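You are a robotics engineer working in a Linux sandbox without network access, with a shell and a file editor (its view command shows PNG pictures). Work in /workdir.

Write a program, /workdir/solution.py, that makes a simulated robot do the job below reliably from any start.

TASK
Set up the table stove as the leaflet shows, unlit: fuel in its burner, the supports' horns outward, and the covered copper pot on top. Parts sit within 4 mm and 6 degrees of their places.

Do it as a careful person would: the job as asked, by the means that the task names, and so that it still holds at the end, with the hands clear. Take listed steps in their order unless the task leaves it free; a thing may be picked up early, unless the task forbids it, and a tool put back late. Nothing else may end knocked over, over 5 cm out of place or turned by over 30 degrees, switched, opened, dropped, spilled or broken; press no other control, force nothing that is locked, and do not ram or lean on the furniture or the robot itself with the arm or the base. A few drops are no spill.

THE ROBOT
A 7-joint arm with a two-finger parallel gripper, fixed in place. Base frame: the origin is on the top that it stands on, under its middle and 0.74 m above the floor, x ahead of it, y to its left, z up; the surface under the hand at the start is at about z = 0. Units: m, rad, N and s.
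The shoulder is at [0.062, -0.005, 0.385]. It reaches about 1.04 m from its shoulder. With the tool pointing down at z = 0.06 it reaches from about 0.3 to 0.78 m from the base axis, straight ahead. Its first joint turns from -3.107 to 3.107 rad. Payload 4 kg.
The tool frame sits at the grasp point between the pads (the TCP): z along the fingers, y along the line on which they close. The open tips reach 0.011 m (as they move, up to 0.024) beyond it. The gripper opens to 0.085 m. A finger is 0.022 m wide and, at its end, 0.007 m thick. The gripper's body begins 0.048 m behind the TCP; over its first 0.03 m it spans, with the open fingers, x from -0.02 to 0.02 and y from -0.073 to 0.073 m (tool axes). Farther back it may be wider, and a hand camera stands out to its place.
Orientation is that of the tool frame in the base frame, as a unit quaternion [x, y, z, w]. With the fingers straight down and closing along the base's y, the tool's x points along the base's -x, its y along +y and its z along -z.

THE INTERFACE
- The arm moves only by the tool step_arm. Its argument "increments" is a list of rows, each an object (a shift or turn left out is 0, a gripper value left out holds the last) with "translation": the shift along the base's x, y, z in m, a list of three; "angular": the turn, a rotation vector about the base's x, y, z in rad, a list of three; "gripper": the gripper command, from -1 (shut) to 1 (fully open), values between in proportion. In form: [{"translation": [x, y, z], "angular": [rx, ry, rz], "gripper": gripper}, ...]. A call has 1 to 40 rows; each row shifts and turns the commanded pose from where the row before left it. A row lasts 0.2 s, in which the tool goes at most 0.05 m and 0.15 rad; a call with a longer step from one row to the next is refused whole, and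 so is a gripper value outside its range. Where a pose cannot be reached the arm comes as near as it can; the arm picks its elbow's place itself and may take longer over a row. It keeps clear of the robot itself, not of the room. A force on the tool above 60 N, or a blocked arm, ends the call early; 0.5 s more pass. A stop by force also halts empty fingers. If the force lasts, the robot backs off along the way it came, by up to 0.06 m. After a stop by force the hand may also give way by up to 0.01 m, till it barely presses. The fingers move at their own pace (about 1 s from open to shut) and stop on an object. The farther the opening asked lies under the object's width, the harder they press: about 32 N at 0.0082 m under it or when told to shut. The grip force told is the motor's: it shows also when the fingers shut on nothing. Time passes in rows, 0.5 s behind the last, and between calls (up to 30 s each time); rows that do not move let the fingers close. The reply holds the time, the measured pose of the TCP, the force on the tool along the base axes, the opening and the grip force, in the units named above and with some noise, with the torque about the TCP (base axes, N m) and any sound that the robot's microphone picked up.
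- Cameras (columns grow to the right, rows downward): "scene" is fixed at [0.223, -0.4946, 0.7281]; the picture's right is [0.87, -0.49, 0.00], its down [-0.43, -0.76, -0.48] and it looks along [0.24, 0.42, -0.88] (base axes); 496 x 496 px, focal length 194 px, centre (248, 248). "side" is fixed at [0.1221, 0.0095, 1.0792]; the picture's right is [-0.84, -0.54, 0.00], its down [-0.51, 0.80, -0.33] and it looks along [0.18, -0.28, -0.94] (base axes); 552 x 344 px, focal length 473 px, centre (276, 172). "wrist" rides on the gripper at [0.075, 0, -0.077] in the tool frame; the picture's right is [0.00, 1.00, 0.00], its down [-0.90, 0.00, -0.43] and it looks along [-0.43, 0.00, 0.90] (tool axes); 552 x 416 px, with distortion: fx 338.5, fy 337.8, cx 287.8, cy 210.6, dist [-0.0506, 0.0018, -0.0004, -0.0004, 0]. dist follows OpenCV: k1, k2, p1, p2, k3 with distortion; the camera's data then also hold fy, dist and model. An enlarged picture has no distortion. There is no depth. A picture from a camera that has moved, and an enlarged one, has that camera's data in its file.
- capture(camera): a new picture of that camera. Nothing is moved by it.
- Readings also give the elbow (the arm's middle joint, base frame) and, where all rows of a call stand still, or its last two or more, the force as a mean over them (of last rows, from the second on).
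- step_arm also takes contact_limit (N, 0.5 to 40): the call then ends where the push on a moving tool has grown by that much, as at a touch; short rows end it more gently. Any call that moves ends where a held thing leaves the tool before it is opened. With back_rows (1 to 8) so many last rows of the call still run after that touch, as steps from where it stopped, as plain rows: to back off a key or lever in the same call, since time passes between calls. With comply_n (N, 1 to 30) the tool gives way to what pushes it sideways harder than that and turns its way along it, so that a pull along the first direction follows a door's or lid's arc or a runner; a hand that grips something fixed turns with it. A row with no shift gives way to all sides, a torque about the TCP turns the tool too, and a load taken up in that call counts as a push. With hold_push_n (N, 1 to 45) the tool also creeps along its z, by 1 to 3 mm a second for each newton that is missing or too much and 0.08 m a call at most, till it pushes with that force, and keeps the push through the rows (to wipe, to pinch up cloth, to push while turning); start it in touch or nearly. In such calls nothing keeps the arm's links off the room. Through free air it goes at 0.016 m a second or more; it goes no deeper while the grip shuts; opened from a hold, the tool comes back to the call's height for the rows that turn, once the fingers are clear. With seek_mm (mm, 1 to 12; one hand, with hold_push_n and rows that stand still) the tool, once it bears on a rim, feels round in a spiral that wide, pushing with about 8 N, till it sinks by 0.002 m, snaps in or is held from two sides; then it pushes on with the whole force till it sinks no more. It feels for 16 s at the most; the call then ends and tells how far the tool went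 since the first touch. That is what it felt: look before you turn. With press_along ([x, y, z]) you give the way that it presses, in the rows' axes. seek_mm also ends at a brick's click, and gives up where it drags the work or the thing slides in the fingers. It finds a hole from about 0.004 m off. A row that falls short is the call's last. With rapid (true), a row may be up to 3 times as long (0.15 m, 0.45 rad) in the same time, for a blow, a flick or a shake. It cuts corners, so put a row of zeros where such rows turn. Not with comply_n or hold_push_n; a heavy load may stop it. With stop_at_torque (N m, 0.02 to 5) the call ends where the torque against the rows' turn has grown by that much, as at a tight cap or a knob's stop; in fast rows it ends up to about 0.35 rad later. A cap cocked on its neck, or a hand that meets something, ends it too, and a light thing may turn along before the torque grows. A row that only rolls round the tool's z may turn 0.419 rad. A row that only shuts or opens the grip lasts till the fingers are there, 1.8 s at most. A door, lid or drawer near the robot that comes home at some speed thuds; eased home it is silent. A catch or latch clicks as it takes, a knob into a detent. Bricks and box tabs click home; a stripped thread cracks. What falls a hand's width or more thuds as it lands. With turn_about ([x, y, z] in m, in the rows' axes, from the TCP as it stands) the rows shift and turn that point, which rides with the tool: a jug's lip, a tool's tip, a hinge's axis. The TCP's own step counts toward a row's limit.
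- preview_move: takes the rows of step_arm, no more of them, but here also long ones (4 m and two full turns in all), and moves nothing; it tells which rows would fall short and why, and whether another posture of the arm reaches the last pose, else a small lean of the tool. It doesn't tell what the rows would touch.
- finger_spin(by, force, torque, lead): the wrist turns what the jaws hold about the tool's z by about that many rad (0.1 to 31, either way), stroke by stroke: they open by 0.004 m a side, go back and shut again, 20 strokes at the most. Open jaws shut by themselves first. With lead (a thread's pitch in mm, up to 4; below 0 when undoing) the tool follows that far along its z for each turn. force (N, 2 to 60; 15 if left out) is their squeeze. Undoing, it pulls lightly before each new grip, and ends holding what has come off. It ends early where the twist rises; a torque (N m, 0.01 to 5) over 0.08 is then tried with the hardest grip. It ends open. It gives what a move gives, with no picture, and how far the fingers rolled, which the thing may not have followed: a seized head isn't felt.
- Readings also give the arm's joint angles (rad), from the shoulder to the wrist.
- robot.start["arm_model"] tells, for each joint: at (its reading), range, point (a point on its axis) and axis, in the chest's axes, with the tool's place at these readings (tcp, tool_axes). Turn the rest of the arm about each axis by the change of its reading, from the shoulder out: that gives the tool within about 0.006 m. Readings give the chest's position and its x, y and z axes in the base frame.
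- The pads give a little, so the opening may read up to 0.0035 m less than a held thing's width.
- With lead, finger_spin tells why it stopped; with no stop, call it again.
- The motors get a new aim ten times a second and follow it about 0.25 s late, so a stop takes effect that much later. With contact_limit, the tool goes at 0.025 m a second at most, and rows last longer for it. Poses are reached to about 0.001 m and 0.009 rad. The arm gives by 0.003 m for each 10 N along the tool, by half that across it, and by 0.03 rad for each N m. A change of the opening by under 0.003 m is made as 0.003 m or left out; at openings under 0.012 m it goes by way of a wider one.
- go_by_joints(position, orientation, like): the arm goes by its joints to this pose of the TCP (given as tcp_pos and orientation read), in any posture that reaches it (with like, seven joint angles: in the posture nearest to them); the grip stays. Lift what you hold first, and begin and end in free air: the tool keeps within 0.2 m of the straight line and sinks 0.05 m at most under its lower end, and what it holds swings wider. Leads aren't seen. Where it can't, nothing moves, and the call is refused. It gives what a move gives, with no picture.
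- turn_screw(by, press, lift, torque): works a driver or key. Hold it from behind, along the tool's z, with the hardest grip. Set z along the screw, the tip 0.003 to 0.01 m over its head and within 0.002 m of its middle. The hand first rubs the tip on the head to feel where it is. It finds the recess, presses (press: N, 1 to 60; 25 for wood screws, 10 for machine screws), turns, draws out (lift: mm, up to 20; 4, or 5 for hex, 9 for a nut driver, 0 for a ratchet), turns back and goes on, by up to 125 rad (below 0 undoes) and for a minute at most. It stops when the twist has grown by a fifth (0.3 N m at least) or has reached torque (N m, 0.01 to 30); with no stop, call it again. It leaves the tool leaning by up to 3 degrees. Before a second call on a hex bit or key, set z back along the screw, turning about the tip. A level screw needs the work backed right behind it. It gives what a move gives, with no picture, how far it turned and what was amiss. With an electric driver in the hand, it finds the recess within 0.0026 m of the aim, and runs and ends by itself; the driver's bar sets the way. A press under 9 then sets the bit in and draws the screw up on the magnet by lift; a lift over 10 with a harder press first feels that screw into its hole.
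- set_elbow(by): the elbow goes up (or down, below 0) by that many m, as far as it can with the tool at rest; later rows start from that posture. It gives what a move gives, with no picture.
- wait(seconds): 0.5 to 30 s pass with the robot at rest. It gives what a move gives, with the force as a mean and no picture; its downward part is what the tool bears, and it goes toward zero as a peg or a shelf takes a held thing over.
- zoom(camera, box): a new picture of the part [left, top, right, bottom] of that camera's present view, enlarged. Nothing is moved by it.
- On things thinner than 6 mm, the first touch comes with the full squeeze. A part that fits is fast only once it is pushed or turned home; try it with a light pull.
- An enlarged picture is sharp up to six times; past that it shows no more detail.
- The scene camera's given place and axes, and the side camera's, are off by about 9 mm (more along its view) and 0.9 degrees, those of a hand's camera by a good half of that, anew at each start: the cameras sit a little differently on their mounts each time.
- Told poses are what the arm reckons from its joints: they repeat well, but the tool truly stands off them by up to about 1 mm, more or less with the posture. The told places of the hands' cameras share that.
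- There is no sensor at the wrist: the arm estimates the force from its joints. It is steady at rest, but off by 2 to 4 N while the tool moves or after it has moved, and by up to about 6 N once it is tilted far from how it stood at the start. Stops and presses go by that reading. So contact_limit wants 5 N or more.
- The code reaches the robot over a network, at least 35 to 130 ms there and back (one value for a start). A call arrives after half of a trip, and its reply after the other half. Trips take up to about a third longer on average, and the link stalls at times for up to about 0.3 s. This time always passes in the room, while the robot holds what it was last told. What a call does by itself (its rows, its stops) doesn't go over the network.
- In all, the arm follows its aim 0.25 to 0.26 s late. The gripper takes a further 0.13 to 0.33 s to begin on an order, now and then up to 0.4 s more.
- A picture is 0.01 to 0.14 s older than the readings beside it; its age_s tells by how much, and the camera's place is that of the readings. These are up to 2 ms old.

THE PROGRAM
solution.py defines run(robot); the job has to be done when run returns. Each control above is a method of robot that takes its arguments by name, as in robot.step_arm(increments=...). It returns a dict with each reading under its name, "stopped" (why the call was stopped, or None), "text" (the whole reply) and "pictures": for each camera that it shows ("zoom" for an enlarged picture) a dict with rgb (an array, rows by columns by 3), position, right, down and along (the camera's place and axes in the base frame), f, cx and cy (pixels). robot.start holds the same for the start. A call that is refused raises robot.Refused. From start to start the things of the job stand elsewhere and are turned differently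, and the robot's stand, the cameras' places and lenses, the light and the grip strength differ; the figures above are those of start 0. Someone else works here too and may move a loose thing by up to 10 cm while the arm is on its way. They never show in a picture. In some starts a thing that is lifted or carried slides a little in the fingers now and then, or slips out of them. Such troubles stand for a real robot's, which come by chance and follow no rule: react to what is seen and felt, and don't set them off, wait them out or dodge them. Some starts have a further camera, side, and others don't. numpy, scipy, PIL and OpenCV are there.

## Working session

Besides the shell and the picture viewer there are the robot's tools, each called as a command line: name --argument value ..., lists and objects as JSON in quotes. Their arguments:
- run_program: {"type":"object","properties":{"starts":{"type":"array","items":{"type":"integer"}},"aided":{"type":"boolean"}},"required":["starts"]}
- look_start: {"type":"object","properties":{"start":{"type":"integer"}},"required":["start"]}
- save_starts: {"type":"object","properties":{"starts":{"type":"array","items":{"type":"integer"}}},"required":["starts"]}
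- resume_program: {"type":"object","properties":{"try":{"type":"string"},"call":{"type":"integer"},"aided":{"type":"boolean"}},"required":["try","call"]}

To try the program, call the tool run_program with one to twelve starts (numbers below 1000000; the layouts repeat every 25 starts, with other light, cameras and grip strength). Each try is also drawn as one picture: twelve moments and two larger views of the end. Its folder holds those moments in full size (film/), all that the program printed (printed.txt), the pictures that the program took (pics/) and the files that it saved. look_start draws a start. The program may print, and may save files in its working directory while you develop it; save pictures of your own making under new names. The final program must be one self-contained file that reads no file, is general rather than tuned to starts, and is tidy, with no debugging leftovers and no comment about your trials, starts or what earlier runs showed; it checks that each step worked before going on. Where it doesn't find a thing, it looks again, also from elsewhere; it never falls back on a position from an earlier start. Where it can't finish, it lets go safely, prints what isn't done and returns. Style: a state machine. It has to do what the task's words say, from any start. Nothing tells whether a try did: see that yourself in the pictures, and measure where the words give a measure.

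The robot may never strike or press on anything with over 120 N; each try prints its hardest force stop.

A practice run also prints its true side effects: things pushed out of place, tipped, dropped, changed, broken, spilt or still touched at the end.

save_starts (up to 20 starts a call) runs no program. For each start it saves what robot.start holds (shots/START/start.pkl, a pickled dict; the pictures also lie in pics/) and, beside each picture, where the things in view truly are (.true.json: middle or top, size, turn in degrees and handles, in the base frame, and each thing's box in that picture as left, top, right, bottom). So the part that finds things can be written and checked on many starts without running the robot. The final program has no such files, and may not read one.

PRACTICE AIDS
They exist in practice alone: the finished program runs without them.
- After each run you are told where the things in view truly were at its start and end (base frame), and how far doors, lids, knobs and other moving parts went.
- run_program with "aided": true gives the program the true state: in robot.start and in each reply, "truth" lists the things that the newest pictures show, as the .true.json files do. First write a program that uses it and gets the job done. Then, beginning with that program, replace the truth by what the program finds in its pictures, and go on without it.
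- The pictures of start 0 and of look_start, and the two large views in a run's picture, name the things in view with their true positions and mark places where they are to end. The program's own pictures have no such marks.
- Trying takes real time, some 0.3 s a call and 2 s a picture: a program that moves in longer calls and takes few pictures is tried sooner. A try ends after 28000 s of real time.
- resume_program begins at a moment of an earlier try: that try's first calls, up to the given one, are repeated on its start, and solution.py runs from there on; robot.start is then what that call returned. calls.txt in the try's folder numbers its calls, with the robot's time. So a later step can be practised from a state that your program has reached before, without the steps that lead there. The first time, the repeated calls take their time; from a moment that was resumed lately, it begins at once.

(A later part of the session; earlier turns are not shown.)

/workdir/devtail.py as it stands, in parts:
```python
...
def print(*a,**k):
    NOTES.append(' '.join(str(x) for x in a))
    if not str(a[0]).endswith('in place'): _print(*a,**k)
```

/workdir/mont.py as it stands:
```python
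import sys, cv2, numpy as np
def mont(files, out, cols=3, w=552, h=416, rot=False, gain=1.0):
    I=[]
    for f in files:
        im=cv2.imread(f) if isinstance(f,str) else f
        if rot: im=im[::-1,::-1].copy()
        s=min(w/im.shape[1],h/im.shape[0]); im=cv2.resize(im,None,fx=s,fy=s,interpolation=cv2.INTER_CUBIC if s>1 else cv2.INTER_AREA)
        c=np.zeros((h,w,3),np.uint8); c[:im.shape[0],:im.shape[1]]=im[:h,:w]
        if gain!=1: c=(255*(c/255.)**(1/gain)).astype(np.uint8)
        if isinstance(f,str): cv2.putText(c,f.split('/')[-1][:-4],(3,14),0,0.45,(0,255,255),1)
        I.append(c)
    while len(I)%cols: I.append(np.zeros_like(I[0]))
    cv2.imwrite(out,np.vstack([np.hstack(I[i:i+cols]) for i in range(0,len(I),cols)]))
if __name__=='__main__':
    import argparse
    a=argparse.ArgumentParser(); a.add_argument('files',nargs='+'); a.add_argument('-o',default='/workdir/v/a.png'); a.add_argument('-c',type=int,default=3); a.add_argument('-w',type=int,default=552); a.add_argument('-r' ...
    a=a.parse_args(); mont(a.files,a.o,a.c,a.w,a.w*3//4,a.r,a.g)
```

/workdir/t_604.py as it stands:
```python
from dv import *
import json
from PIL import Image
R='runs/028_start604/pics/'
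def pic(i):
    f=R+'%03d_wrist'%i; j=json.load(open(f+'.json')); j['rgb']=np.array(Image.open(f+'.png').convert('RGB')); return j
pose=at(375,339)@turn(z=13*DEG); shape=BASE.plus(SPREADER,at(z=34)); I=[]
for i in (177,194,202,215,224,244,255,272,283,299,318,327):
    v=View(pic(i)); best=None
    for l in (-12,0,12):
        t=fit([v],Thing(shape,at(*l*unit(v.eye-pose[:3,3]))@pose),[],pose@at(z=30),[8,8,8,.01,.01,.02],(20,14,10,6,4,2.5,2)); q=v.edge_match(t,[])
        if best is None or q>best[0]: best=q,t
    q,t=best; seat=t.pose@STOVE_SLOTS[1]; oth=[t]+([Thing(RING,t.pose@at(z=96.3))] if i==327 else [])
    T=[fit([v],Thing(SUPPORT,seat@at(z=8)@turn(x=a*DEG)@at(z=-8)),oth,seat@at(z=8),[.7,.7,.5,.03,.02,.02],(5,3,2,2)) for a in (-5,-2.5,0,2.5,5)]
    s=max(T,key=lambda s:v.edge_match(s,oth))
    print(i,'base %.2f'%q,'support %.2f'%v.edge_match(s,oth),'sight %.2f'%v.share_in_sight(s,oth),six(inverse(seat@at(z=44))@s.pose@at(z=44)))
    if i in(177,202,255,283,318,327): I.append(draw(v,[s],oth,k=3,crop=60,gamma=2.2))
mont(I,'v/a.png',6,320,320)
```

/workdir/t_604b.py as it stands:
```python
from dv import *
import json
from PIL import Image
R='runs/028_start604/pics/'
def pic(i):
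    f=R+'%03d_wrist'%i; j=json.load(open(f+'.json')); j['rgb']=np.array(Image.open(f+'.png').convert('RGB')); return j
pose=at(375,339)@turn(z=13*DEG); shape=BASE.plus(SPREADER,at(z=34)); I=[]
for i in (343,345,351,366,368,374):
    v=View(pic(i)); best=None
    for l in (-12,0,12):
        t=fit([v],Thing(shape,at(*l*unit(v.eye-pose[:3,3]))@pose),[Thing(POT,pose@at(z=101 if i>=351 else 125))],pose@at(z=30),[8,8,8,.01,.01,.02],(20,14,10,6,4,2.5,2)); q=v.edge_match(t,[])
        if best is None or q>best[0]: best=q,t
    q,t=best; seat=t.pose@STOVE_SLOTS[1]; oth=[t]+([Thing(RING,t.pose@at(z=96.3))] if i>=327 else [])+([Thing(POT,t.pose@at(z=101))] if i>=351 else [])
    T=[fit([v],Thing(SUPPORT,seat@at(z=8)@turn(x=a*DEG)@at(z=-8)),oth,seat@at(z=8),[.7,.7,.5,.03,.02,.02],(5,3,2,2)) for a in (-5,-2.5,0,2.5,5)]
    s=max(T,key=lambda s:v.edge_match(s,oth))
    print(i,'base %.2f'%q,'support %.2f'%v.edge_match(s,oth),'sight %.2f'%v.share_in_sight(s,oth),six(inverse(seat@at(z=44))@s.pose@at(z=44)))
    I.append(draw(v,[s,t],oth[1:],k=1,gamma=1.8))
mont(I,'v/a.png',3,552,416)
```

```bash
cd /workdir && sed -n 325,380p runs/028_start604/calls.txt | cut -c1-260; cat runs/028_start604/printed.txt; python t_604b.py; python t_604.py
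```

```text
325 545.6 s capture
326 547.4 s step_arm
327 548.2 s step_arm
328 550.4 s step_arm
329 551.8 s step_arm
330 553.5 s step_arm
331 553.6 s capture
332 556.7 s step_arm
pick: stopped in row 4: the held thing left the tool; the commanded pose is now the measured one
fuel cup: in place
pick: the fuel block has slipped
fuel block: in place
flame spreader: in place
pot support: in place
pot support: in place
place: the pot support has slipped
pot support: in place
pot support: in place
place: the trivet ring has slipped
trivet ring: in place
copper pot: in place
wooden pot lid: in place
The stove is set up.
343 base 0.48 support 0.71 sight 0.46 [-0.3  0.2  0.  -0.1 -0.2  0.2]
345 base 0.44 support 0.71 sight 0.47 [-0.3  0.2  0.  -0.2 -0.2  0.1]
351 base 0.50 support 0.81 sight 0.46 [ 0.1 -3.5 -0.1  5.4 -0.1  0.1]
366 base 0.22 support 0.00 sight 0.00 [-0.   3.1 -0.1 -5.   0.   0. ]
368 base 0.23 support 0.00 sight 0.00 [-0.   3.1 -0.1 -5.   0.   0. ]
374 base 0.28 support 0.00 sight 0.00 [ 0.   3.1 -0.1 -5.  -0.   0. ]
177 base 0.91 support 0.89 sight 0.74 [-0.7  0.1  0.  -0.2 -0.5 -0.1]
194 base 0.79 support 0.87 sight 0.74 [-0.7 -0.  -0.  -0.3 -0.4  0.1]
202 base 0.85 support 0.87 sight 0.74 [-0.7  0.1 -0.  -0.5 -0.4  0.1]
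215 base 0.00 support 0.00 sight 0.00 [-0.   3.1 -0.1 -5.  -0.  -0. ]
224 base 0.84 support 0.91 sight 0.74 [-0.4  0.1 -0.1 -0.5 -0.3  0.1]
244 base 0.80 support 0.65 sight 0.64 [ 0.1  0.6 -0.  -0.9  0.3  0.7]
255 base 0.87 support 0.46 sight 0.65 [-0.4  0.2 -0.1 -0.4 -0.5  0.1]
272 base 0.75 support 0.91 sight 0.36 [-0.4 -0.  -0.  -0.1 -0.4 -0.4]
283 base 0.79 support 0.91 sight 0.50 [-0.3  0.1 -0.1  0.1 -0.3 -0.3]
299 base 0.74 support 0.87 sight 0.74 [-0.5  0.2 -0.  -0.2 -0.2  0.1]
318 base 0.60 support 0.83 sight 0.74 [-0.8  0.1  0.  -0.5 -0.5 -0. ]
327 base 0.71 support 0.82 sight 0.46 [-0.7  0.   0.  -0.2 -0.6 -0. ]
```

```bash
cd /workdir && ls runs/028_start601/film runs/028_start601/pics | head -30; for s in 601 602 605 610; do ls runs/028_start$s/pics/*wrist.png | tail -3; cat runs/028_start$s/printed.txt; done; cat notes.py | head -50
```

```text
runs/028_start601/film:
00_0s.png
01_22s.png
02_50s.png
03_72s.png
04_93s.png
05_119s.png
06_142s.png
07_181s.png
08_214s.png
09_267s.png
10_319s.png
11_386s.png

runs/028_start601/pics:
000_scene.json
000_scene.png
000_side.json
000_side.png
000_wrist.json
000_wrist.png
002_wrist.json
002_wrist.png
003_scene.json
003_scene.png
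004_side.json
004_side.png
006_wrist.json
006_wrist.png
009_wrist.json
runs/028_start601/pics/301_wrist.png
runs/028_start601/pics/304_wrist.png
runs/028_start601/pics/310_wrist.png
fuel cup: in place
pick: the fuel block is not between the fingers
fuel block: in place
flame spreader: in place
pot support: in place
pot support: in place
pot support: in place
pot support: in place
trivet ring: in place
copper pot: in place
wooden pot lid: in place
The stove is set up.
runs/028_start602/pics/332_wrist.png
runs/028_start602/pics/334_wrist.png
runs/028_start602/pics/340_wrist.png
place: the fuel cup has slipped
fuel cup: in place
pick: the fuel block is not between the fingers
fuel block: in place
flame spreader: in place
pot support: in place
pot support: in place
pot support: in place
pot support: in place
place: the trivet ring has slipped
trivet ring: in place
copper pot: in place
wooden pot lid: in place
The stove is set up.
runs/028_start605/pics/282_wrist.png
runs/028_start605/pics/285_wrist.png
runs/028_start605/pics/291_wrist.png
pick: the fuel cup is not between the fingers
fuel cup: in place
fuel block: in place
flame spreader: in place
pot support: in place
pot support: in place
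pot support: in place
pot support: in place
trivet ring: in place
copper pot: in place
wooden pot lid: in place
The stove is set up.
runs/028_start610/pics/277_wrist.png
runs/028_start610/pics/279_wrist.png
runs/028_start610/pics/287_wrist.png
fuel cup: in place
fuel block: in place
flame spreader: in place
pot support: in place
pot support: in place
pot support: in place
pot support: in place
trivet ring: in place
copper pot: in place
wooden pot lid: in place
The stove is set up.
"nt.py RUN..: the notable lines of the notes"
import sys,re,ast
for r in sys.argv[1:]:
    print('==',r); P=[];C=[];H=[];S=[]
    for l in open(r+'/notes.txt').read().split('\n'):
        m=re.search(r'\[[^\]]*\]',l)
        v=ast.literal_eval(m.group(0)) if m and ',' in m.group(0) and 'found' not in l else None
        if ' hold ' in l:
            q=float(l.split("q ")[1].split()[0]); H.append(q)
            if max(map(abs,v))>1.5 or q<.45: print(l)
        elif l.startswith('   stove'):
            q=float(l.split('q ')[1]); S.append(q)
            if max(map(abs,v))>1.3 or q<.5: print(l)
        elif ' at [' in l:
            if max(abs(v[0]),abs(v[1]))>1.5 or v[2]<-2.5: print(l)
        elif ' check ' in l:
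            C.append(l.split('] [')[1][:-1].split()[0])
            if max(map(abs,v))>1.6: print(l)
        elif ' picked ' in l:
            P.append(l.split(' [')[0].split()[-1])
            if max(map(abs,v))>1.6: print(l)
        elif 'touch' in l or l.endswith('in place'): pass
        else: print(l[:170])
    print(' pick',' '.join(P),'\n check',' '.join(C),'\n hold min',min(H or [0]),'stove min',min(S or [0]))
```

```bash
cd /workdir && sed -n 285,333p runs/028_start604/calls.txt | tr '\n' ';'; echo; ls runs/028_start604/pics/*wrist.png | tail -12; grep -c capture runs/028_start604/calls.txt; ls runs/028_start604/pics/*.png | wc -l; python - <<'E'
import json
for i in (337,339,341,343,345,351):
    try:
        j=json.load(open('/workdir/runs/028_start604/pics/%03d_wrist.json'%i)); print(i,{k:j[k] for k in j if k in('position','along','t','age_s')})
    except Exception as e: print(i,'-')
E
```

```text
285 489.4 s step_arm;286 489.6 s capture;287 492.5 s step_arm;288 494.5 s go_by_joints;289 496.6 s go_by_joints;290 497.5 s go_by_joints;291 497.6 s capture;292 499.0 s step_arm;293 501.9 s step_arm;294 502.0 s capture;295 503.8 s step_arm;296 505.2 s step_arm;297 505.3 s capture;298 507.8 s go_by_joints;299 510.1 s go_by_joints;300 512.4 s go_by_joints;301 512.5 s capture;302 514.2 s step_arm;303 514.3 s capture;304 515.9 s step_arm;305 516.7 s step_arm;306 518.5 s step_arm;307 520.4 s step_arm;308 522.0 s step_arm;309 522.1 s capture;310 526.7 s step_arm;311 528.6 s go_by_joints;312 529.5 s go_by_joints;313 529.6 s capture;314 531.5 s step_arm;315 534.4 s step_arm;316 534.5 s capture;317 536.1 s step_arm;318 537.5 s step_arm;319 537.6 s capture;320 540.3 s go_by_joints;321 542.5 s go_by_joints;322 543.5 s go_by_joints;323 543.6 s capture;324 545.5 s step_arm;325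 545.6 s capture;326 547.4 s step_arm;327 548.2 s step_arm;328 550.4 s step_arm;329 551.8 s step_arm;330 553.5 s step_arm;331 553.6 s capture;332 556.7 s step_arm;
runs/028_start604/pics/332_wrist.png
runs/028_start604/pics/335_wrist.png
runs/028_start604/pics/339_wrist.png
runs/028_start604/pics/343_wrist.png
runs/028_start604/pics/345_wrist.png
runs/028_start604/pics/351_wrist.png
runs/028_start604/pics/355_wrist.png
runs/028_start604/pics/359_wrist.png
runs/028_start604/pics/362_wrist.png
runs/028_start604/pics/366_wrist.png
runs/028_start604/pics/368_wrist.png
runs/028_start604/pics/374_wrist.png
92
95
337 -
339 {'position': [0.6711, 0.4768, 0.1684], 'along': [-0.139, -0.4452, -0.8846], 'age_s': 0.045}
341 -
343 {'position': [0.3155, 0.4453, 0.2715], 'along': [0.0344, -0.5128, -0.8578], 'age_s': 0.025}
345 {'position': [0.3157, 0.4423, 0.2564], 'along': [0.0349, -0.5036, -0.8633], 'age_s': 0.029}
351 {'position': [0.3027, 0.4505, 0.3006], 'along': [0.0377, -0.5062, -0.8616], 'age_s': 0.028}
```

```bash
cd /workdir && python mont.py runs/028_start604/pics/{343,345,351}_wrist.png runs/028_start601/pics/310_wrist.png -c 2 -w 700 -g 1.5
```

```text
(no output)
```

View /workdir/v/a.png

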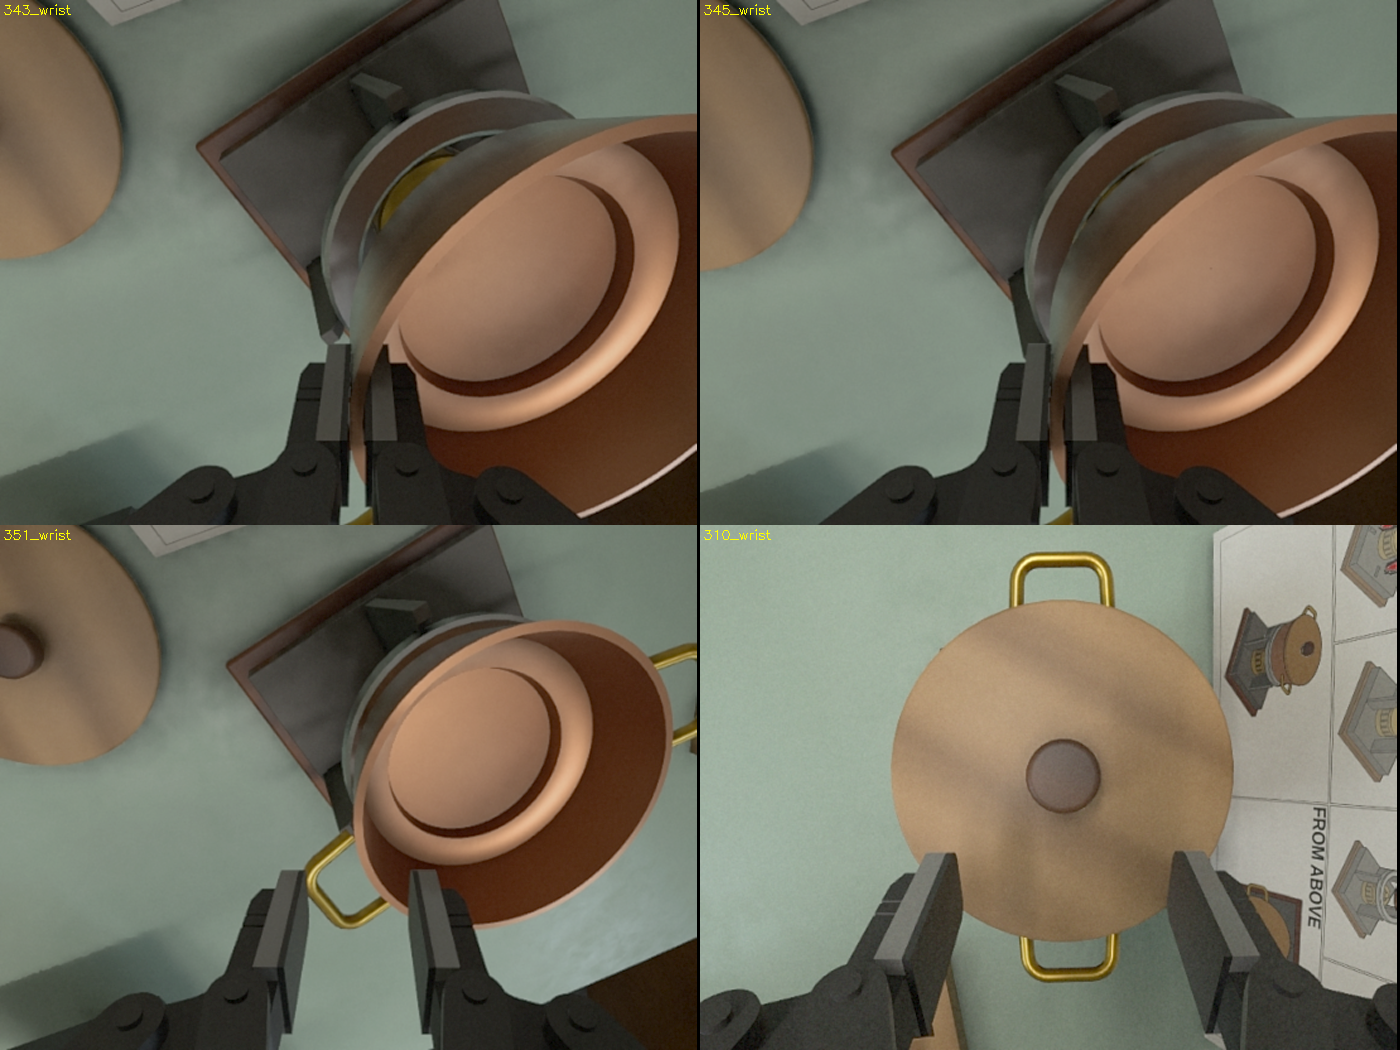

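```bash
cd /workdir && cat > diag.py <<'E'
def show(tag, r):
    print('==', tag, 'tcp', r['tcp_pos'], 'F', r['force'], 'T', r['torque'], 'w', r['width'], r.get('stopped'))
    for t in r.get('truth') or []:
        s = str(t)
        if any(k in s for k in ('support', 'ring', 'copper')) and 'holder' not in s:
            print('   ', {k: v for k, v in t.items() if k not in ('box', 'size', 'handles')})

def run(robot):
    print(robot.start['text'][:600])
    show('start', robot.start)
    show('wrist', robot.capture(camera='wrist'))
    show('scene', robot.capture(camera='scene'))
    show('open', robot.step_arm(increments=[{'gripper': 2 * 30 / 85 - 1}]))
    show('wrist', robot.capture(camera='wrist'))
    show('scene', robot.capture(camera='scene'))
E
cp diag.py solution.py
```

```text
(no output)
```

resume_program --try "028_start604" --call 306 --aided true

```text
start 604: the program crashed; ended at 514 s after 1 calls; force stops 0; side effects: none; picture: runs/029_start604/film.png
truly, at the start (base frame, m): stove base middle [0.375, 0.339, 0.021], turned 13.0 degrees; fuel cup middle [0.22, 0.104, 0.012], turned -173.0 degrees; fuel block middle [-0.012, 0.438, 0.014], turned 159.0 degrees; flame spreader middle [0.374, 0.081, 0.026], turned -60.0 degrees; pot support middle [0.652, 0.223, 0.05], turned 89.0 degrees; pot support middle [0.694, 0.222, 0.05], turned 89.0 degrees; pot support middle [0.736, 0.222, 0.05], turned 89.0 degrees; pot support middle [0.778, 0.221, 0.05], turned 89.0 degrees; trivet ring middle [0.146, 0.267, 0.007], turned 13.0 degrees; copper pot middle [0.691, 0.363, 0.028], turned -9.0 degrees; wooden pot lid middle [0.159, 0.457, 0.017], turned 92.0 degrees; support holder middle [0.715, 0.221, 0.011], turned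 -1.0 degrees
truly, at the end (base frame, m): stove base middle [0.375, 0.339, 0.021], turned 13.0 degrees; fuel cup middle [0.375, 0.339, 0.046], turned 125.0 degrees; fuel block middle [0.375, 0.34, 0.057], turned 171.0 degrees; flame spreader middle [0.375, 0.338, 0.06], turned -62.0 degrees; pot support middle [0.36, 0.402, 0.062], turned 103.0 degrees; pot support middle [0.31, 0.324, 0.062], turned -167.0 degrees; pot support middle [0.52, 0.256, 0.004], turned -30.0 degrees; pot support middle [0.389, 0.274, 0.062], turned -78.0 degrees; trivet ring middle [0.133, 0.372, 0.016], turned 12.0 degrees; copper pot middle [0.631, 0.405, 0.028], turned 6.0 degrees; wooden pot lid middle [0.162, 0.459, 0.017], turned 90.0 degrees; leaflet middle [0.46, 0.574, 0.133], turned 0.0 degrees
t: 514.3
tcp_pos: [0.3064, 0.3608, 0.1568]
orientation: [0.801, 0.588, 0.045, 0.099]
force: [0.0, 0.4, 1.3]
torque: [-0.19, -0.11, -0.07]
width: 0.0
gripper_force: 17.2
joint angles: [1.122, 0.658, 0.002, 1.878, 0.361, 0.649, -0.148]
elbow: [0.176, 0.2301, 0.718]
joints allow a turn about the tool's z of: [4.189, -3.84]
chest position: [0.0001, -0.0001, 0.3849]
chest axes: [[1.0, 0.0, 0.0], [0.0, 1.0, 0.0], [0.0, 0.0, 1.0]]
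== start tcp [0.3064, 0.3608, 0.1568] F [0.0, 0.4, 1.3] T [-0.19, -0.11, -0.07] w 0.0 None
    {'name': 'pot support', 'centre': [0.36, 0.402, 0.062], 'yaw': 103.0, 'tilt': 0, 'foot_top_z': [0.019, 0.106]}
    {'name': 'pot support', 'centre': [0.31, 0.324, 0.062], 'yaw': -167.0, 'tilt': 0, 'foot_top_z': [0.019, 0.106]}
    {'name': 'pot support', 'centre': [0.52, 0.256, 0.004], 'yaw': -30.0, 'tilt': 90, 'foot_top_z': [0.0, 0.008]}
    {'name': 'pot support', 'centre': [0.389, 0.274, 0.062], 'yaw': -78.0, 'tilt': 0, 'foot_top_z': [0.019, 0.106]}
    {'name': 'trivet ring', 'centre': [0.133, 0.372, 0.016], 'yaw': 12.0, 'tilt': 8, 'foot_top_z': [-0.004, 0.037]}
    {'name': 'copper pot', 'centre': [0.631, 0.405, 0.028], 'yaw': 6.0, 'tilt': 0, 'foot_top_z': [0.0, 0.056]}
Traceback (most recent call last):
  File "solution.py", line 11, in run
    show('wrist', robot.capture(camera='wrist'))
    ~~~~^^^^^^^^^^^^^^^^^^^^^^^^^^^^^^^^^^^^^^^^
  File "solution.py", line 2, in show
    print('==', tag, 'tcp', r['tcp_pos'], 'F', r['force'], 'T', r['torque'], 'w', r['width'], r.get('stopped'))
                            ~^^^^^^^^^^^
KeyError: 'tcp_pos'
```

```bash
cd /workdir && cp final_028.py solution.py && ls runs | tail -2
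```

```text
028_start611
029_start604
```

```bash
cd /workdir && cmp solution.py final_028.py && for s in 601 602 605 610; do echo $s $(ls runs/028_start$s/pics/*wrist.png | tail -19 | sed 's/.*pics.//;s/_wrist.png//' | tr '\n' ' '); done
```

```text
601 233 238 241 245 248 250 257 262 265 268 272 275 284 290 293 296 301 304 310
602 270 274 278 281 285 287 293 298 301 304 308 311 317 321 324 327 332 334 340
605 217 223 226 230 234 236 244 248 251 255 258 260 267 272 275 278 282 285 291
610 212 218 221 224 228 231 237 242 245 248 252 255 261 266 270 273 277 279 287
```

run_program --starts '[612,613,614,615,616,617,618,619,620,621,622,623]'

```text
start 612: the program ran to its end; ended at 447 s after 301 calls; force stops 0; side effects: none; picture: runs/030_start612/film.png
truly, at the start (base frame, m): stove base middle [0.408, 0.153, 0.021], turned 103.0 degrees; fuel cup middle [0.295, 0.351, 0.012], turned 142.0 degrees; fuel block middle [0.418, 0.338, 0.014], turned -120.0 degrees; flame spreader middle [0.462, 0.42, 0.026], turned 100.0 degrees; pot support middle [0.688, 0.156, 0.05], turned 115.0 degrees; pot support middle [0.726, 0.173, 0.05], turned 115.0 degrees; pot support middle [0.764, 0.191, 0.05], turned 115.0 degrees; pot support middle [0.802, 0.208, 0.05], turned 115.0 degrees; trivet ring middle [0.163, 0.277, 0.007], turned -4.0 degrees; copper pot middle [0.733, 0.363, 0.028], turned -13.0 degrees; wooden pot lid middle [0.119, 0.471, 0.017], turned 114.0 degrees; leaflet middle [0.51, 0.573, 0.133], turned 0.0 degrees
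truly, at the end (base frame, m): stove base middle [0.408, 0.153, 0.021], turned 103.0 degrees; fuel cup middle [0.409, 0.153, 0.046], turned 125.0 degrees; fuel block middle [0.408, 0.153, 0.057], turned -153.0 degrees; flame spreader middle [0.408, 0.153, 0.06], turned 68.0 degrees; pot support middle [0.394, 0.217, 0.062], turned 103.0 degrees; pot support middle [0.473, 0.167, 0.062], turned 12.0 degrees; pot support middle [0.423, 0.089, 0.062], turned -77.0 degrees; pot support middle [0.345, 0.138, 0.062], turned -167.0 degrees; trivet ring middle [0.409, 0.153, 0.103], turned -37.0 degrees; copper pot middle [0.408, 0.152, 0.129], turned 12.0 degrees; wooden pot lid middle [0.408, 0.152, 0.167], turned 79.0 degrees
fuel cup: in place
fuel block: in place
flame spreader: in place
pot support: in place
pot support: in place
pot support: in place
pot support: in place
trivet ring: in place
pick: the copper pot has slipped
copper pot: in place
place: the wooden pot lid has slipped
wooden pot lid: in place
The stove is set up.

start 613: the program ran to its end; ended at 388 s after 256 calls; force stops 0; side effects: none; picture: runs/030_start613/film.png
truly, at the start (base frame, m): stove base middle [0.414, 0.291, 0.021], turned 4.0 degrees; fuel cup middle [0.411, 0.036, 0.012], turned -105.0 degrees; fuel block middle [0.145, 0.389, 0.014], turned -104.0 degrees; flame spreader middle [0.253, 0.39, 0.026], turned 10.0 degrees; pot support middle [0.541, 0.103, 0.05], turned 79.0 degrees; pot support middle [0.582, 0.095, 0.05], turned 79.0 degrees; pot support middle [0.623, 0.087, 0.05], turned 79.0 degrees; pot support middle [0.664, 0.078, 0.05], turned 79.0 degrees; trivet ring middle [0.103, 0.26, 0.007], turned 3.0 degrees; copper pot middle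 [0.709, 0.269, 0.028], turned -16.0 degrees; wooden pot lid middle [0.08, 0.534, 0.017], turned -63.0 degrees; leaflet middle [0.46, 0.567, 0.133], turned 0.0 degrees
truly, at the end (base frame, m): stove base middle [0.414, 0.291, 0.021], turned 4.0 degrees; fuel cup middle [0.415, 0.292, 0.046], turned -41.0 degrees; fuel block middle [0.414, 0.291, 0.057], turned -100.0 degrees; flame spreader middle [0.415, 0.292, 0.06], turned 13.0 degrees; pot support middle [0.41, 0.357, 0.062], turned 95.0 degrees; pot support middle [0.349, 0.287, 0.062], turned -175.0 degrees; pot support middle [0.48, 0.297, 0.062], turned 5.0 degrees; pot support middle [0.419, 0.225, 0.062], turned -86.0 degrees; trivet ring middle [0.415, 0.292, 0.103], turned 52.0 degrees; copper pot middle [0.415, 0.29, 0.129], turned 4.0 degrees; wooden pot lid middle [0.414, 0.292, 0.167], turned -150.0 degrees; leaflet middle [0.46, 0.567, 0.133], turned 0.0 degrees; support holder middle [0.602, 0.089, 0.011], turned -11.0 degrees
fuel cup: in place
fuel block: in place
flame spreader: in place
pot support: in place
pot support: in place
pot support: in place
pot support: in place
trivet ring: in place
copper pot: in place
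wooden pot lid: in place
The stove is set up.

start 614: the program ran to its end; ended at 344 s after 245 calls; force stops 0; side effects: none; picture: runs/030_start614/film.png
truly, at the start (base frame, m): stove base middle [0.034, -0.479, 0.021], turned 137.0 degrees; fuel cup middle [0.279, -0.51, 0.012], turned -77.0 degrees; fuel block middle [0.232, -0.417, 0.014], turned -43.0 degrees; flame spreader middle [0.203, -0.607, 0.026], turned 151.0 degrees; pot support middle [0.106, -0.335, 0.05], turned -143.0 degrees; pot support middle [0.081, -0.301, 0.05], turned -143.0 degrees; pot support middle [0.055, -0.268, 0.05], turned -143.0 degrees; pot support middle [0.03, -0.235, 0.05], turned -143.0 degrees; trivet ring middle [0.376, -0.589, 0.007], turned 135.0 degrees; copper pot middle [-0.176, -0.348, 0.028], turned 135.0 degrees; wooden pot lid middle [0.305, -0.817, 0.017], turned 125.0 degrees; leaflet middle [-0.177, -0.619, 0.133], turned 137.0 degrees; support holder middle [0.069, -0.284, 0.011], turned 127.0 degrees
truly, at the end (base frame, m): stove base middle [0.034, -0.479, 0.021], turned 137.0 degrees; fuel cup middle [0.034, -0.479, 0.046], turned -90.0 degrees; fuel block middle [0.034, -0.479, 0.057], turned -87.0 degrees; flame spreader middle [0.035, -0.479, 0.06], turned 108.0 degrees; pot support middle [0.08, -0.43, 0.062], turned 47.0 degrees; pot support middle [0.083, -0.524, 0.062], turned -43.0 degrees; pot support middle [-0.011, -0.527, 0.062], turned -133.0 degrees; pot support middle [-0.014, -0.434, 0.062], turned 137.0 degrees; trivet ring middle [0.035, -0.479, 0.103], turned 76.0 degrees; copper pot middle [0.034, -0.479, 0.129], turned 136.0 degrees; wooden pot lid middle [0.033, -0.48, 0.167], turned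 141.0 degrees; leaflet middle [-0.177, -0.619, 0.133], turned 137.0 degrees; support holder middle [0.069, -0.284, 0.011], turned 127.0 degrees
fuel cup: in place
fuel block: in place
flame spreader: in place
pot support: in place
pot support: in place
pot support: in place
pot support: in place
trivet ring: in place
copper pot: in place
wooden pot lid: in place
The stove is set up.

start 615: the program ran to its end; ended at 400 s after 278 calls; force stops 0; side effects: none; picture: runs/030_start615/film.png
truly, at the start (base frame, m): stove base middle [0.051, -0.503, 0.021], turned 134.0 degrees; fuel cup middle [0.202, -0.408, 0.012], turned 138.0 degrees; fuel block middle [0.232, -0.516, 0.014], turned -47.0 degrees; flame spreader middle [0.139, -0.637, 0.026], turned 149.0 degrees; pot support middle [0.048, -0.295, 0.05], turned -140.0 degrees; pot support middle [0.021, -0.263, 0.05], turned -140.0 degrees; pot support middle [-0.006, -0.23, 0.05], turned -140.0 degrees; pot support middle [-0.032, -0.198, 0.05], turned -140.0 degrees; trivet ring middle [0.367, -0.626, 0.007], turned 150.0 degrees; copper pot middle [-0.12, -0.339, 0.028], turned 151.0 degrees; wooden pot lid middle [0.22, -0.794, 0.017], turned 150.0 degrees
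truly, at the end (base frame, m): stove base middle [0.051, -0.503, 0.021], turned 134.0 degrees; fuel cup middle [0.051, -0.504, 0.046], turned 118.0 degrees; fuel block middle [0.051, -0.503, 0.057], turned -77.0 degrees; flame spreader middle [0.051, -0.503, 0.06], turned 178.0 degrees; pot support middle [0.098, -0.457, 0.062], turned 44.0 degrees; pot support middle [0.004, -0.549, 0.062], turned -136.0 degrees; pot support middle [0.098, -0.551, 0.062], turned -46.0 degrees; pot support middle [0.005, -0.455, 0.062], turned 134.0 degrees; trivet ring middle [0.051, -0.504, 0.103], turned 166.0 degrees; copper pot middle [0.05, -0.504, 0.129], turned 135.0 degrees; wooden pot lid middle [0.051, -0.503, 0.167], turned 104.0 degrees; leaflet middle [-0.15, -0.648, 0.133], turned 133.0 degrees; support holder middle [0.008, -0.246, 0.011], turned 130.0 degrees
place: the fuel cup has slipped
fuel cup: in place
fuel block: in place
flame spreader: in place
pot support: in place
pot support: in place
pot support: in place
pot support: in place
trivet ring: in place
copper pot: in place
wooden pot lid: in place
The stove is set up.

start 616: the program ran to its end; ended at 383 s after 255 calls; force stops 0; side effects: none; picture: runs/030_start616/film.png
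truly, at the start (base frame, m): stove base middle [0.476, 0.29, 0.021], turned 6.0 degrees; fuel cup middle [0.308, 0.065, 0.012], turned 133.0 degrees; fuel block middle [0.314, 0.323, 0.014], turned 74.0 degrees; flame spreader middle [0.501, 0.089, 0.026], turned 148.0 degrees; pot support middle [0.625, 0.189, 0.05], turned 76.0 degrees; pot support middle [0.666, 0.18, 0.05], turned 76.0 degrees; pot support middle [0.707, 0.17, 0.05], turned 76.0 degrees; pot support middle [0.748, 0.16, 0.05], turned 76.0 degrees; trivet ring middle [0.195, 0.193, 0.007], turned -2.0 degrees; copper pot middle [0.736, 0.319, 0.028], turned 1.0 degrees; wooden pot lid middle [0.126, 0.457, 0.017], turned -17.0 degrees; support holder middle [0.686, 0.174, 0.011], turned -14.0 degrees; leaflet middle [0.533, 0.516, 0.133], turned -2.0 degrees
truly, at the end (base frame, m): stove base middle [0.476, 0.29, 0.021], turned 6.0 degrees; fuel cup middle [0.476, 0.289, 0.046], turned -161.0 degrees; fuel block middle [0.475, 0.291, 0.057], turned 65.0 degrees; flame spreader middle [0.476, 0.29, 0.06], turned 169.0 degrees; pot support middle [0.469, 0.356, 0.062], turned 96.0 degrees; pot support middle [0.409, 0.284, 0.062], turned -174.0 degrees; pot support middle [0.541, 0.296, 0.062], turned 6.0 degrees; pot support middle [0.482, 0.224, 0.062], turned -84.0 degrees; trivet ring middle [0.476, 0.29, 0.103], turned 48.0 degrees; copper pot middle [0.477, 0.289, 0.129], turned 5.0 degrees; wooden pot lid middle [0.475, 0.291, 0.167], turned -102.0 degrees; leaflet middle [0.533, 0.516, 0.133], turned -2.0 degrees; support holder middle [0.686, 0.174, 0.011], turned -14.0 degrees
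fuel cup: in place
fuel block: in place
flame spreader: in place
pot support: in place
pot support: in place
pot support: in place
pot support: in place
trivet ring: in place
copper pot: in place
wooden pot lid: in place
The stove is set up.

start 617: the program ran to its end; ended at 471 s after 275 calls; force stops 0; side effects: none; picture: runs/030_start617/film.png
truly, at the start (base frame, m): stove base middle [0.21, -0.422, 0.021], turned 86.0 degrees; fuel cup middle [0.411, -0.419, 0.012], turned -64.0 degrees; fuel block middle [0.419, -0.498, 0.014], turned -104.0 degrees; flame spreader middle [0.367, -0.271, 0.026], turned 175.0 degrees; pot support middle [0.14, -0.608, 0.05], turned 4.0 degrees; pot support middle [0.143, -0.65, 0.05], turned 4.0 degrees; pot support middle [0.146, -0.692, 0.05], turned 4.0 degrees; pot support middle [0.149, -0.734, 0.05], turned 4.0 degrees; trivet ring middle [0.19, -0.214, 0.007], turned -107.0 degrees; copper pot middle [0.334, -0.714, 0.028], turned 106.0 degrees; wooden pot lid middle [0.386, -0.09, 0.017], turned -93.0 degrees; leaflet middle [0.557, -0.485, 0.133], turned -90.0 degrees
truly, at the end (base frame, m): stove base middle [0.21, -0.422, 0.021], turned 86.0 degrees; fuel cup middle [0.209, -0.421, 0.046], turned -68.0 degrees; fuel block middle [0.21, -0.422, 0.057], turned -152.0 degrees; flame spreader middle [0.21, -0.422, 0.06], turned 128.0 degrees; pot support middle [0.276, -0.426, 0.062], turned -4.0 degrees; pot support middle [0.205, -0.488, 0.062], turned -94.0 degrees; pot support middle [0.214, -0.356, 0.062], turned 86.0 degrees; pot support middle [0.144, -0.417, 0.062], turned 176.0 degrees; trivet ring middle [0.21, -0.423, 0.103], turned -37.0 degrees; copper pot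 middle [0.211, -0.422, 0.129], turned 86.0 degrees; wooden pot lid middle [0.209, -0.422, 0.167], turned -82.0 degrees; support holder middle [0.144, -0.671, 0.011], turned -86.0 degrees; leaflet middle [0.557, -0.485, 0.133], turned -90.0 degrees
fuel cup: in place
fuel block: in place
pick: stopped in row 4: the held thing left the tool; the commanded pose is now the measured one
flame spreader: in place
pot support: in place
pot support: in place
pot support: in place
pot support: in place
trivet ring: in place
copper pot: in place
wooden pot lid: in place
The stove is set up.

start 618: the program ran to its end; ended at 365 s after 246 calls; force stops 0; side effects: none; picture: runs/030_start618/film.png
truly, at the start (base frame, m): stove base middle [0.549, -0.062, 0.021], turned -42.0 degrees; fuel cup middle [0.28, 0.007, 0.012], turned 50.0 degrees; fuel block middle [0.329, 0.15, 0.014], turned -32.0 degrees; flame spreader middle [0.461, 0.088, 0.026], turned 73.0 degrees; pot support middle [0.572, -0.266, 0.05], turned 14.0 degrees; pot support middle [0.582, -0.307, 0.05], turned 14.0 degrees; pot support middle [0.593, -0.348, 0.05], turned 14.0 degrees; pot support middle [0.603, -0.388, 0.05], turned 14.0 degrees; trivet ring middle [0.31, -0.176, 0.007], turned 21.0 degrees; copper pot middle [0.743, -0.255, 0.028], turned -43.0 degrees; wooden pot lid middle [0.373, 0.301, 0.017], turned 35.0 degrees; leaflet middle [0.731, 0.08, 0.133], turned -45.0 degrees; support holder middle [0.586, -0.328, 0.011], turned -76.0 degrees
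truly, at the end (base frame, m): stove base middle [0.549, -0.062, 0.021], turned -42.0 degrees; fuel cup middle [0.55, -0.063, 0.046], turned -22.0 degrees; fuel block middle [0.549, -0.062, 0.057], turned -104.0 degrees; flame spreader middle [0.55, -0.062, 0.06], turned 61.0 degrees; pot support middle [0.594, -0.013, 0.062], turned 47.0 degrees; pot support middle [0.598, -0.107, 0.062], turned -43.0 degrees; pot support middle [0.501, -0.018, 0.062], turned 138.0 degrees; pot support middle [0.505, -0.111, 0.062], turned -132.0 degrees; trivet ring middle [0.549, -0.062, 0.103], turned 98.0 degrees; copper pot middle [0.549, -0.062, 0.129], turned -43.0 degrees; wooden pot lid middle [0.549, -0.062, 0.167], turned 37.0 degrees; leaflet middle [0.731, 0.08, 0.133], turned -45.0 degrees; support holder middle [0.586, -0.327, 0.011], turned -75.0 degrees
fuel cup: in place
fuel block: in place
flame spreader: in place
pot support: in place
pot support: in place
pot support: in place
pot support: in place
trivet ring: in place
copper pot: in place
wooden pot lid: in place
The stove is set up.

start 619: the program ran to its end; ended at 445 s after 265 calls; force stops 0; side effects: none; picture: runs/030_start619/film.png
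truly, at the start (base frame, m): stove base middle [0.305, -0.42, 0.021], turned -90.0 degrees; fuel cup middle [0.053, -0.475, 0.012], turned -88.0 degrees; fuel block middle [0.147, -0.353, 0.014], turned -26.0 degrees; flame spreader middle [0.397, -0.257, 0.026], turned -79.0 degrees; pot support middle [0.203, -0.635, 0.05], turned -8.0 degrees; pot support middle [0.198, -0.677, 0.05], turned -8.0 degrees; pot support middle [0.192, -0.718, 0.05], turned -8.0 degrees; pot support middle [0.186, -0.76, 0.05], turned -8.0 degrees; trivet ring middle [0.19, -0.203, 0.007], turned -128.0 degrees; copper pot middle [0.339, -0.685, 0.028], turned 96.0 degrees; wooden pot lid middle [0.44, -0.058, 0.017], turned 87.0 degrees; leaflet middle [0.567, -0.442, 0.133], turned -91.0 degrees
truly, at the end (base frame, m): stove base middle [0.305, -0.42, 0.021], turned -90.0 degrees; fuel cup middle [0.305, -0.42, 0.046], turned -39.0 degrees; fuel block middle [0.306, -0.421, 0.057], turned -25.0 degrees; flame spreader middle [0.306, -0.42, 0.06], turned -78.0 degrees; pot support middle [0.371, -0.42, 0.062], turned 0.0 degrees; pot support middle [0.305, -0.354, 0.062], turned 90.0 degrees; pot support middle [0.306, -0.486, 0.062], turned -90.0 degrees; pot support middle [0.239, -0.421, 0.062], turned 180.0 degrees; trivet ring middle [0.306, -0.42, 0.103], turned -52.0 degrees; copper pot middle [0.307, -0.42, 0.129], turned 89.0 degrees; wooden pot lid middle [0.306, -0.419, 0.167], turned 88.0 degrees; leaflet middle [0.567, -0.442, 0.133], turned -91.0 degrees; support holder middle [0.193, -0.697, 0.011], turned -98.0 degrees
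fuel cup: in place
fuel block: in place
flame spreader: in place
pot support: in place
pot support: in place
pot support: in place
pot support: in place
place: the trivet ring has slipped
trivet ring: in place
copper pot: in place
wooden pot lid: in place
The stove is set up.

start 620: the program ran to its end; ended at 367 s after 257 calls; force stops 0; side effects: none; picture: runs/030_start620/film.png
truly, at the start (base frame, m): stove base middle [0.45, 0.311, 0.021], turned -172.0 degrees; fuel cup middle [0.296, 0.195, 0.012], turned -96.0 degrees; fuel block middle [0.424, 0.142, 0.014], turned 0.0 degrees; flame spreader middle [0.26, 0.31, 0.026], turned 72.0 degrees; pot support middle [0.494, 0.141, 0.05], turned 97.0 degrees; pot support middle [0.535, 0.147, 0.05], turned 97.0 degrees; pot support middle [0.577, 0.152, 0.05], turned 97.0 degrees; pot support middle [0.619, 0.157, 0.05], turned 97.0 degrees; trivet ring middle [0.102, 0.272, 0.007], turned 35.0 degrees; copper pot middle [0.709, 0.359, 0.028], turned -175.0 degrees; wooden pot lid middle [0.096, 0.546, 0.017], turned -145.0 degrees; support holder middle [0.556, 0.148, 0.011], turned 7.0 degrees
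truly, at the end (base frame, m): stove base middle [0.45, 0.311, 0.021], turned -172.0 degrees; pot support middle [0.441, 0.376, 0.062], turned 98.0 degrees; pot support middle [0.385, 0.302, 0.062], turned -172.0 degrees; pot support middle [0.516, 0.32, 0.062], turned 8.0 degrees; pot support middle [0.46, 0.246, 0.062], turned -82.0 degrees; trivet ring middle [0.451, 0.312, 0.103], turned -77.0 degrees; copper pot middle [0.451, 0.311, 0.129], turned -172.0 degrees; wooden pot lid middle [0.452, 0.312, 0.167], turned -153.0 degrees; leaflet middle [0.46, 0.574, 0.133], turned 0.0 degrees; support holder middle [0.556, 0.148, 0.011], turned 7.0 degrees
pick: the fuel cup is not between the fingers
fuel cup: in place
fuel block: in place
flame spreader: in place
pot support: in place
pot support: in place
pot support: in place
pot support: in place
trivet ring: in place
copper pot: in place
wooden pot lid: in place
The stove is set up.

start 621: the program did not end by itself; ended at 70 s after 34 calls; force stops 0; side effects: stove cup is still touched; picture: runs/030_start621/film.png
truly, at the start (base frame, m): stove base middle [0.309, -0.422, 0.021], turned -93.0 degrees; fuel cup middle [0.085, -0.488, 0.012], turned -141.0 degrees; fuel block middle [0.157, -0.242, 0.014], turned -50.0 degrees; flame spreader middle [0.333, -0.253, 0.026], turned -109.0 degrees; pot support middle [0.142, -0.616, 0.05], turned 15.0 degrees; pot support middle [0.153, -0.657, 0.05], turned 15.0 degrees; pot support middle [0.163, -0.698, 0.05], turned 15.0 degrees; pot support middle [0.174, -0.738, 0.05], turned 15.0 degrees; trivet ring middle [0.302, -0.119, 0.007], turned -91.0 degrees; copper pot middle [0.33, -0.651, 0.028], turned -94.0 degrees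; wooden pot lid middle [0.518, -0.08, 0.017], turned -37.0 degrees; leaflet middle [0.569, -0.473, 0.133], turned -90.0 degrees
truly, at the end (base frame, m): stove base middle [0.309, -0.422, 0.021], turned -93.0 degrees; fuel cup middle [0.309, -0.423, 0.065], turned -126.0 degrees; fuel block middle [0.157, -0.242, 0.014], turned -50.0 degrees; flame spreader middle [0.333, -0.253, 0.026], turned -109.0 degrees; pot support middle [0.142, -0.616, 0.05], turned 15.0 degrees; pot support middle [0.153, -0.657, 0.05], turned 15.0 degrees; pot support middle [0.163, -0.698, 0.05], turned 15.0 degrees; pot support middle [0.174, -0.738, 0.05], turned 15.0 degrees; trivet ring middle [0.302, -0.119, 0.007], turned -91.0 degrees; copper pot middle [0.33, -0.651, 0.028], turned -94.0 degrees; wooden pot lid middle [0.518, -0.08, 0.017], turned -37.0 degrees; leaflet middle [0.569, -0.473, 0.133], turned -90.0 degrees; support holder middle [0.157, -0.678, 0.011], turned -75.0 degrees

start 622: the program ran to its end; ended at 386 s after 253 calls; force stops 0; side effects: none; picture: runs/030_start622/film.png
truly, at the start (base frame, m): stove base middle [0.596, -0.126, 0.021], turned -44.0 degrees; fuel cup middle [0.339, -0.196, 0.012], turned -148.0 degrees; fuel block middle [0.455, -0.252, 0.014], turned 113.0 degrees; flame spreader middle [0.479, 0.037, 0.026], turned 179.0 degrees; pot support middle [0.58, -0.34, 0.05], turned 52.0 degrees; pot support middle [0.613, -0.365, 0.05], turned 52.0 degrees; pot support middle [0.646, -0.391, 0.05], turned 52.0 degrees; pot support middle [0.679, -0.417, 0.05], turned 52.0 degrees; trivet ring middle [0.288, 0.107, 0.007], turned -34.0 degrees; copper pot middle [0.812, -0.312, 0.028], turned -29.0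 degrees; wooden pot lid middle [0.492, 0.286, 0.017], turned -46.0 degrees; leaflet middle [0.766, 0.045, 0.133], turned -45.0 degrees
truly, at the end (base frame, m): stove base middle [0.596, -0.126, 0.021], turned -44.0 degrees; fuel cup middle [0.598, -0.126, 0.046], turned -71.0 degrees; fuel block middle [0.596, -0.126, 0.057], turned 130.0 degrees; flame spreader middle [0.597, -0.126, 0.06], turned -180.0 degrees; pot support middle [0.642, -0.077, 0.062], turned 47.0 degrees; pot support middle [0.548, -0.08, 0.062], turned 137.0 degrees; pot support middle [0.644, -0.171, 0.062], turned -43.0 degrees; pot support middle [0.551, -0.173, 0.062], turned -133.0 degrees; trivet ring middle [0.597, -0.126, 0.103], turned 12.0 degrees; copper pot middle [0.595, -0.126, 0.129], turned -43.0 degrees; wooden pot lid middle [0.596, -0.125, 0.167], turned -75.0 degrees; leaflet middle [0.766, 0.045, 0.133], turned -45.0 degrees; support holder middle [0.629, -0.379, 0.011], turned -38.0 degrees
fuel cup: in place
fuel block: in place
flame spreader: in place
pot support: in place
pot support: in place
pot support: in place
pot support: in place
trivet ring: in place
copper pot: in place
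wooden pot lid: in place
The stove is set up.

start 623: the program ran to its end; ended at 381 s after 257 calls; force stops 0; side effects: none; picture: runs/030_start623/film.png
truly, at the start (base frame, m): stove base middle [0.478, 0.242, 0.021], turned -5.0 degrees; fuel cup middle [0.449, 0.056, 0.012], turned -84.0 degrees; fuel block middle [0.318, 0.159, 0.014], turned -81.0 degrees; flame spreader middle [0.304, 0.283, 0.026], turned -167.0 degrees; pot support middle [0.636, 0.132, 0.05], turned 60.0 degrees; pot support middle [0.673, 0.111, 0.05], turned 60.0 degrees; pot support middle [0.709, 0.09, 0.05], turned 60.0 degrees; pot support middle [0.746, 0.069, 0.05], turned 60.0 degrees; trivet ring middle [0.171, 0.21, 0.007], turned -3.0 degrees; copper pot middle [0.715, 0.301, 0.028], turned 7.0 degrees; wooden pot lid middle [0.12, 0.431, 0.017], turned 37.0 degrees; support holder middle [0.691, 0.1, 0.011], turned -30.0 degrees
truly, at the end (base frame, m): stove base middle [0.478, 0.242, 0.021], turned -5.0 degrees; fuel cup middle [0.479, 0.243, 0.046], turned -59.0 degrees; fuel block middle [0.478, 0.242, 0.057], turned -116.0 degrees; flame spreader middle [0.478, 0.242, 0.06], turned -157.0 degrees; pot support middle [0.484, 0.307, 0.062], turned 85.0 degrees; pot support middle [0.544, 0.236, 0.062], turned -4.0 degrees; pot support middle [0.413, 0.248, 0.062], turned 175.0 degrees; pot support middle [0.473, 0.176, 0.062], turned -95.0 degrees; trivet ring middle [0.479, 0.243, 0.103], turned -54.0 degrees; copper pot middle [0.48, 0.242, 0.129], turned -5.0 degrees; wooden pot lid middle [0.479, 0.242, 0.167], turned 48.0 degrees; leaflet middle [0.51, 0.523, 0.133], turned 0.0 degrees; support holder middle [0.69, 0.1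, 0.011], turned -30.0 degrees
fuel cup: in place
fuel block: in place
flame spreader: in place
pot support: in place
pot support: in place
pot support: in place
pot support: in place
trivet ring: in place
copper pot: in place
wooden pot lid: in place
The stove is set up.
```

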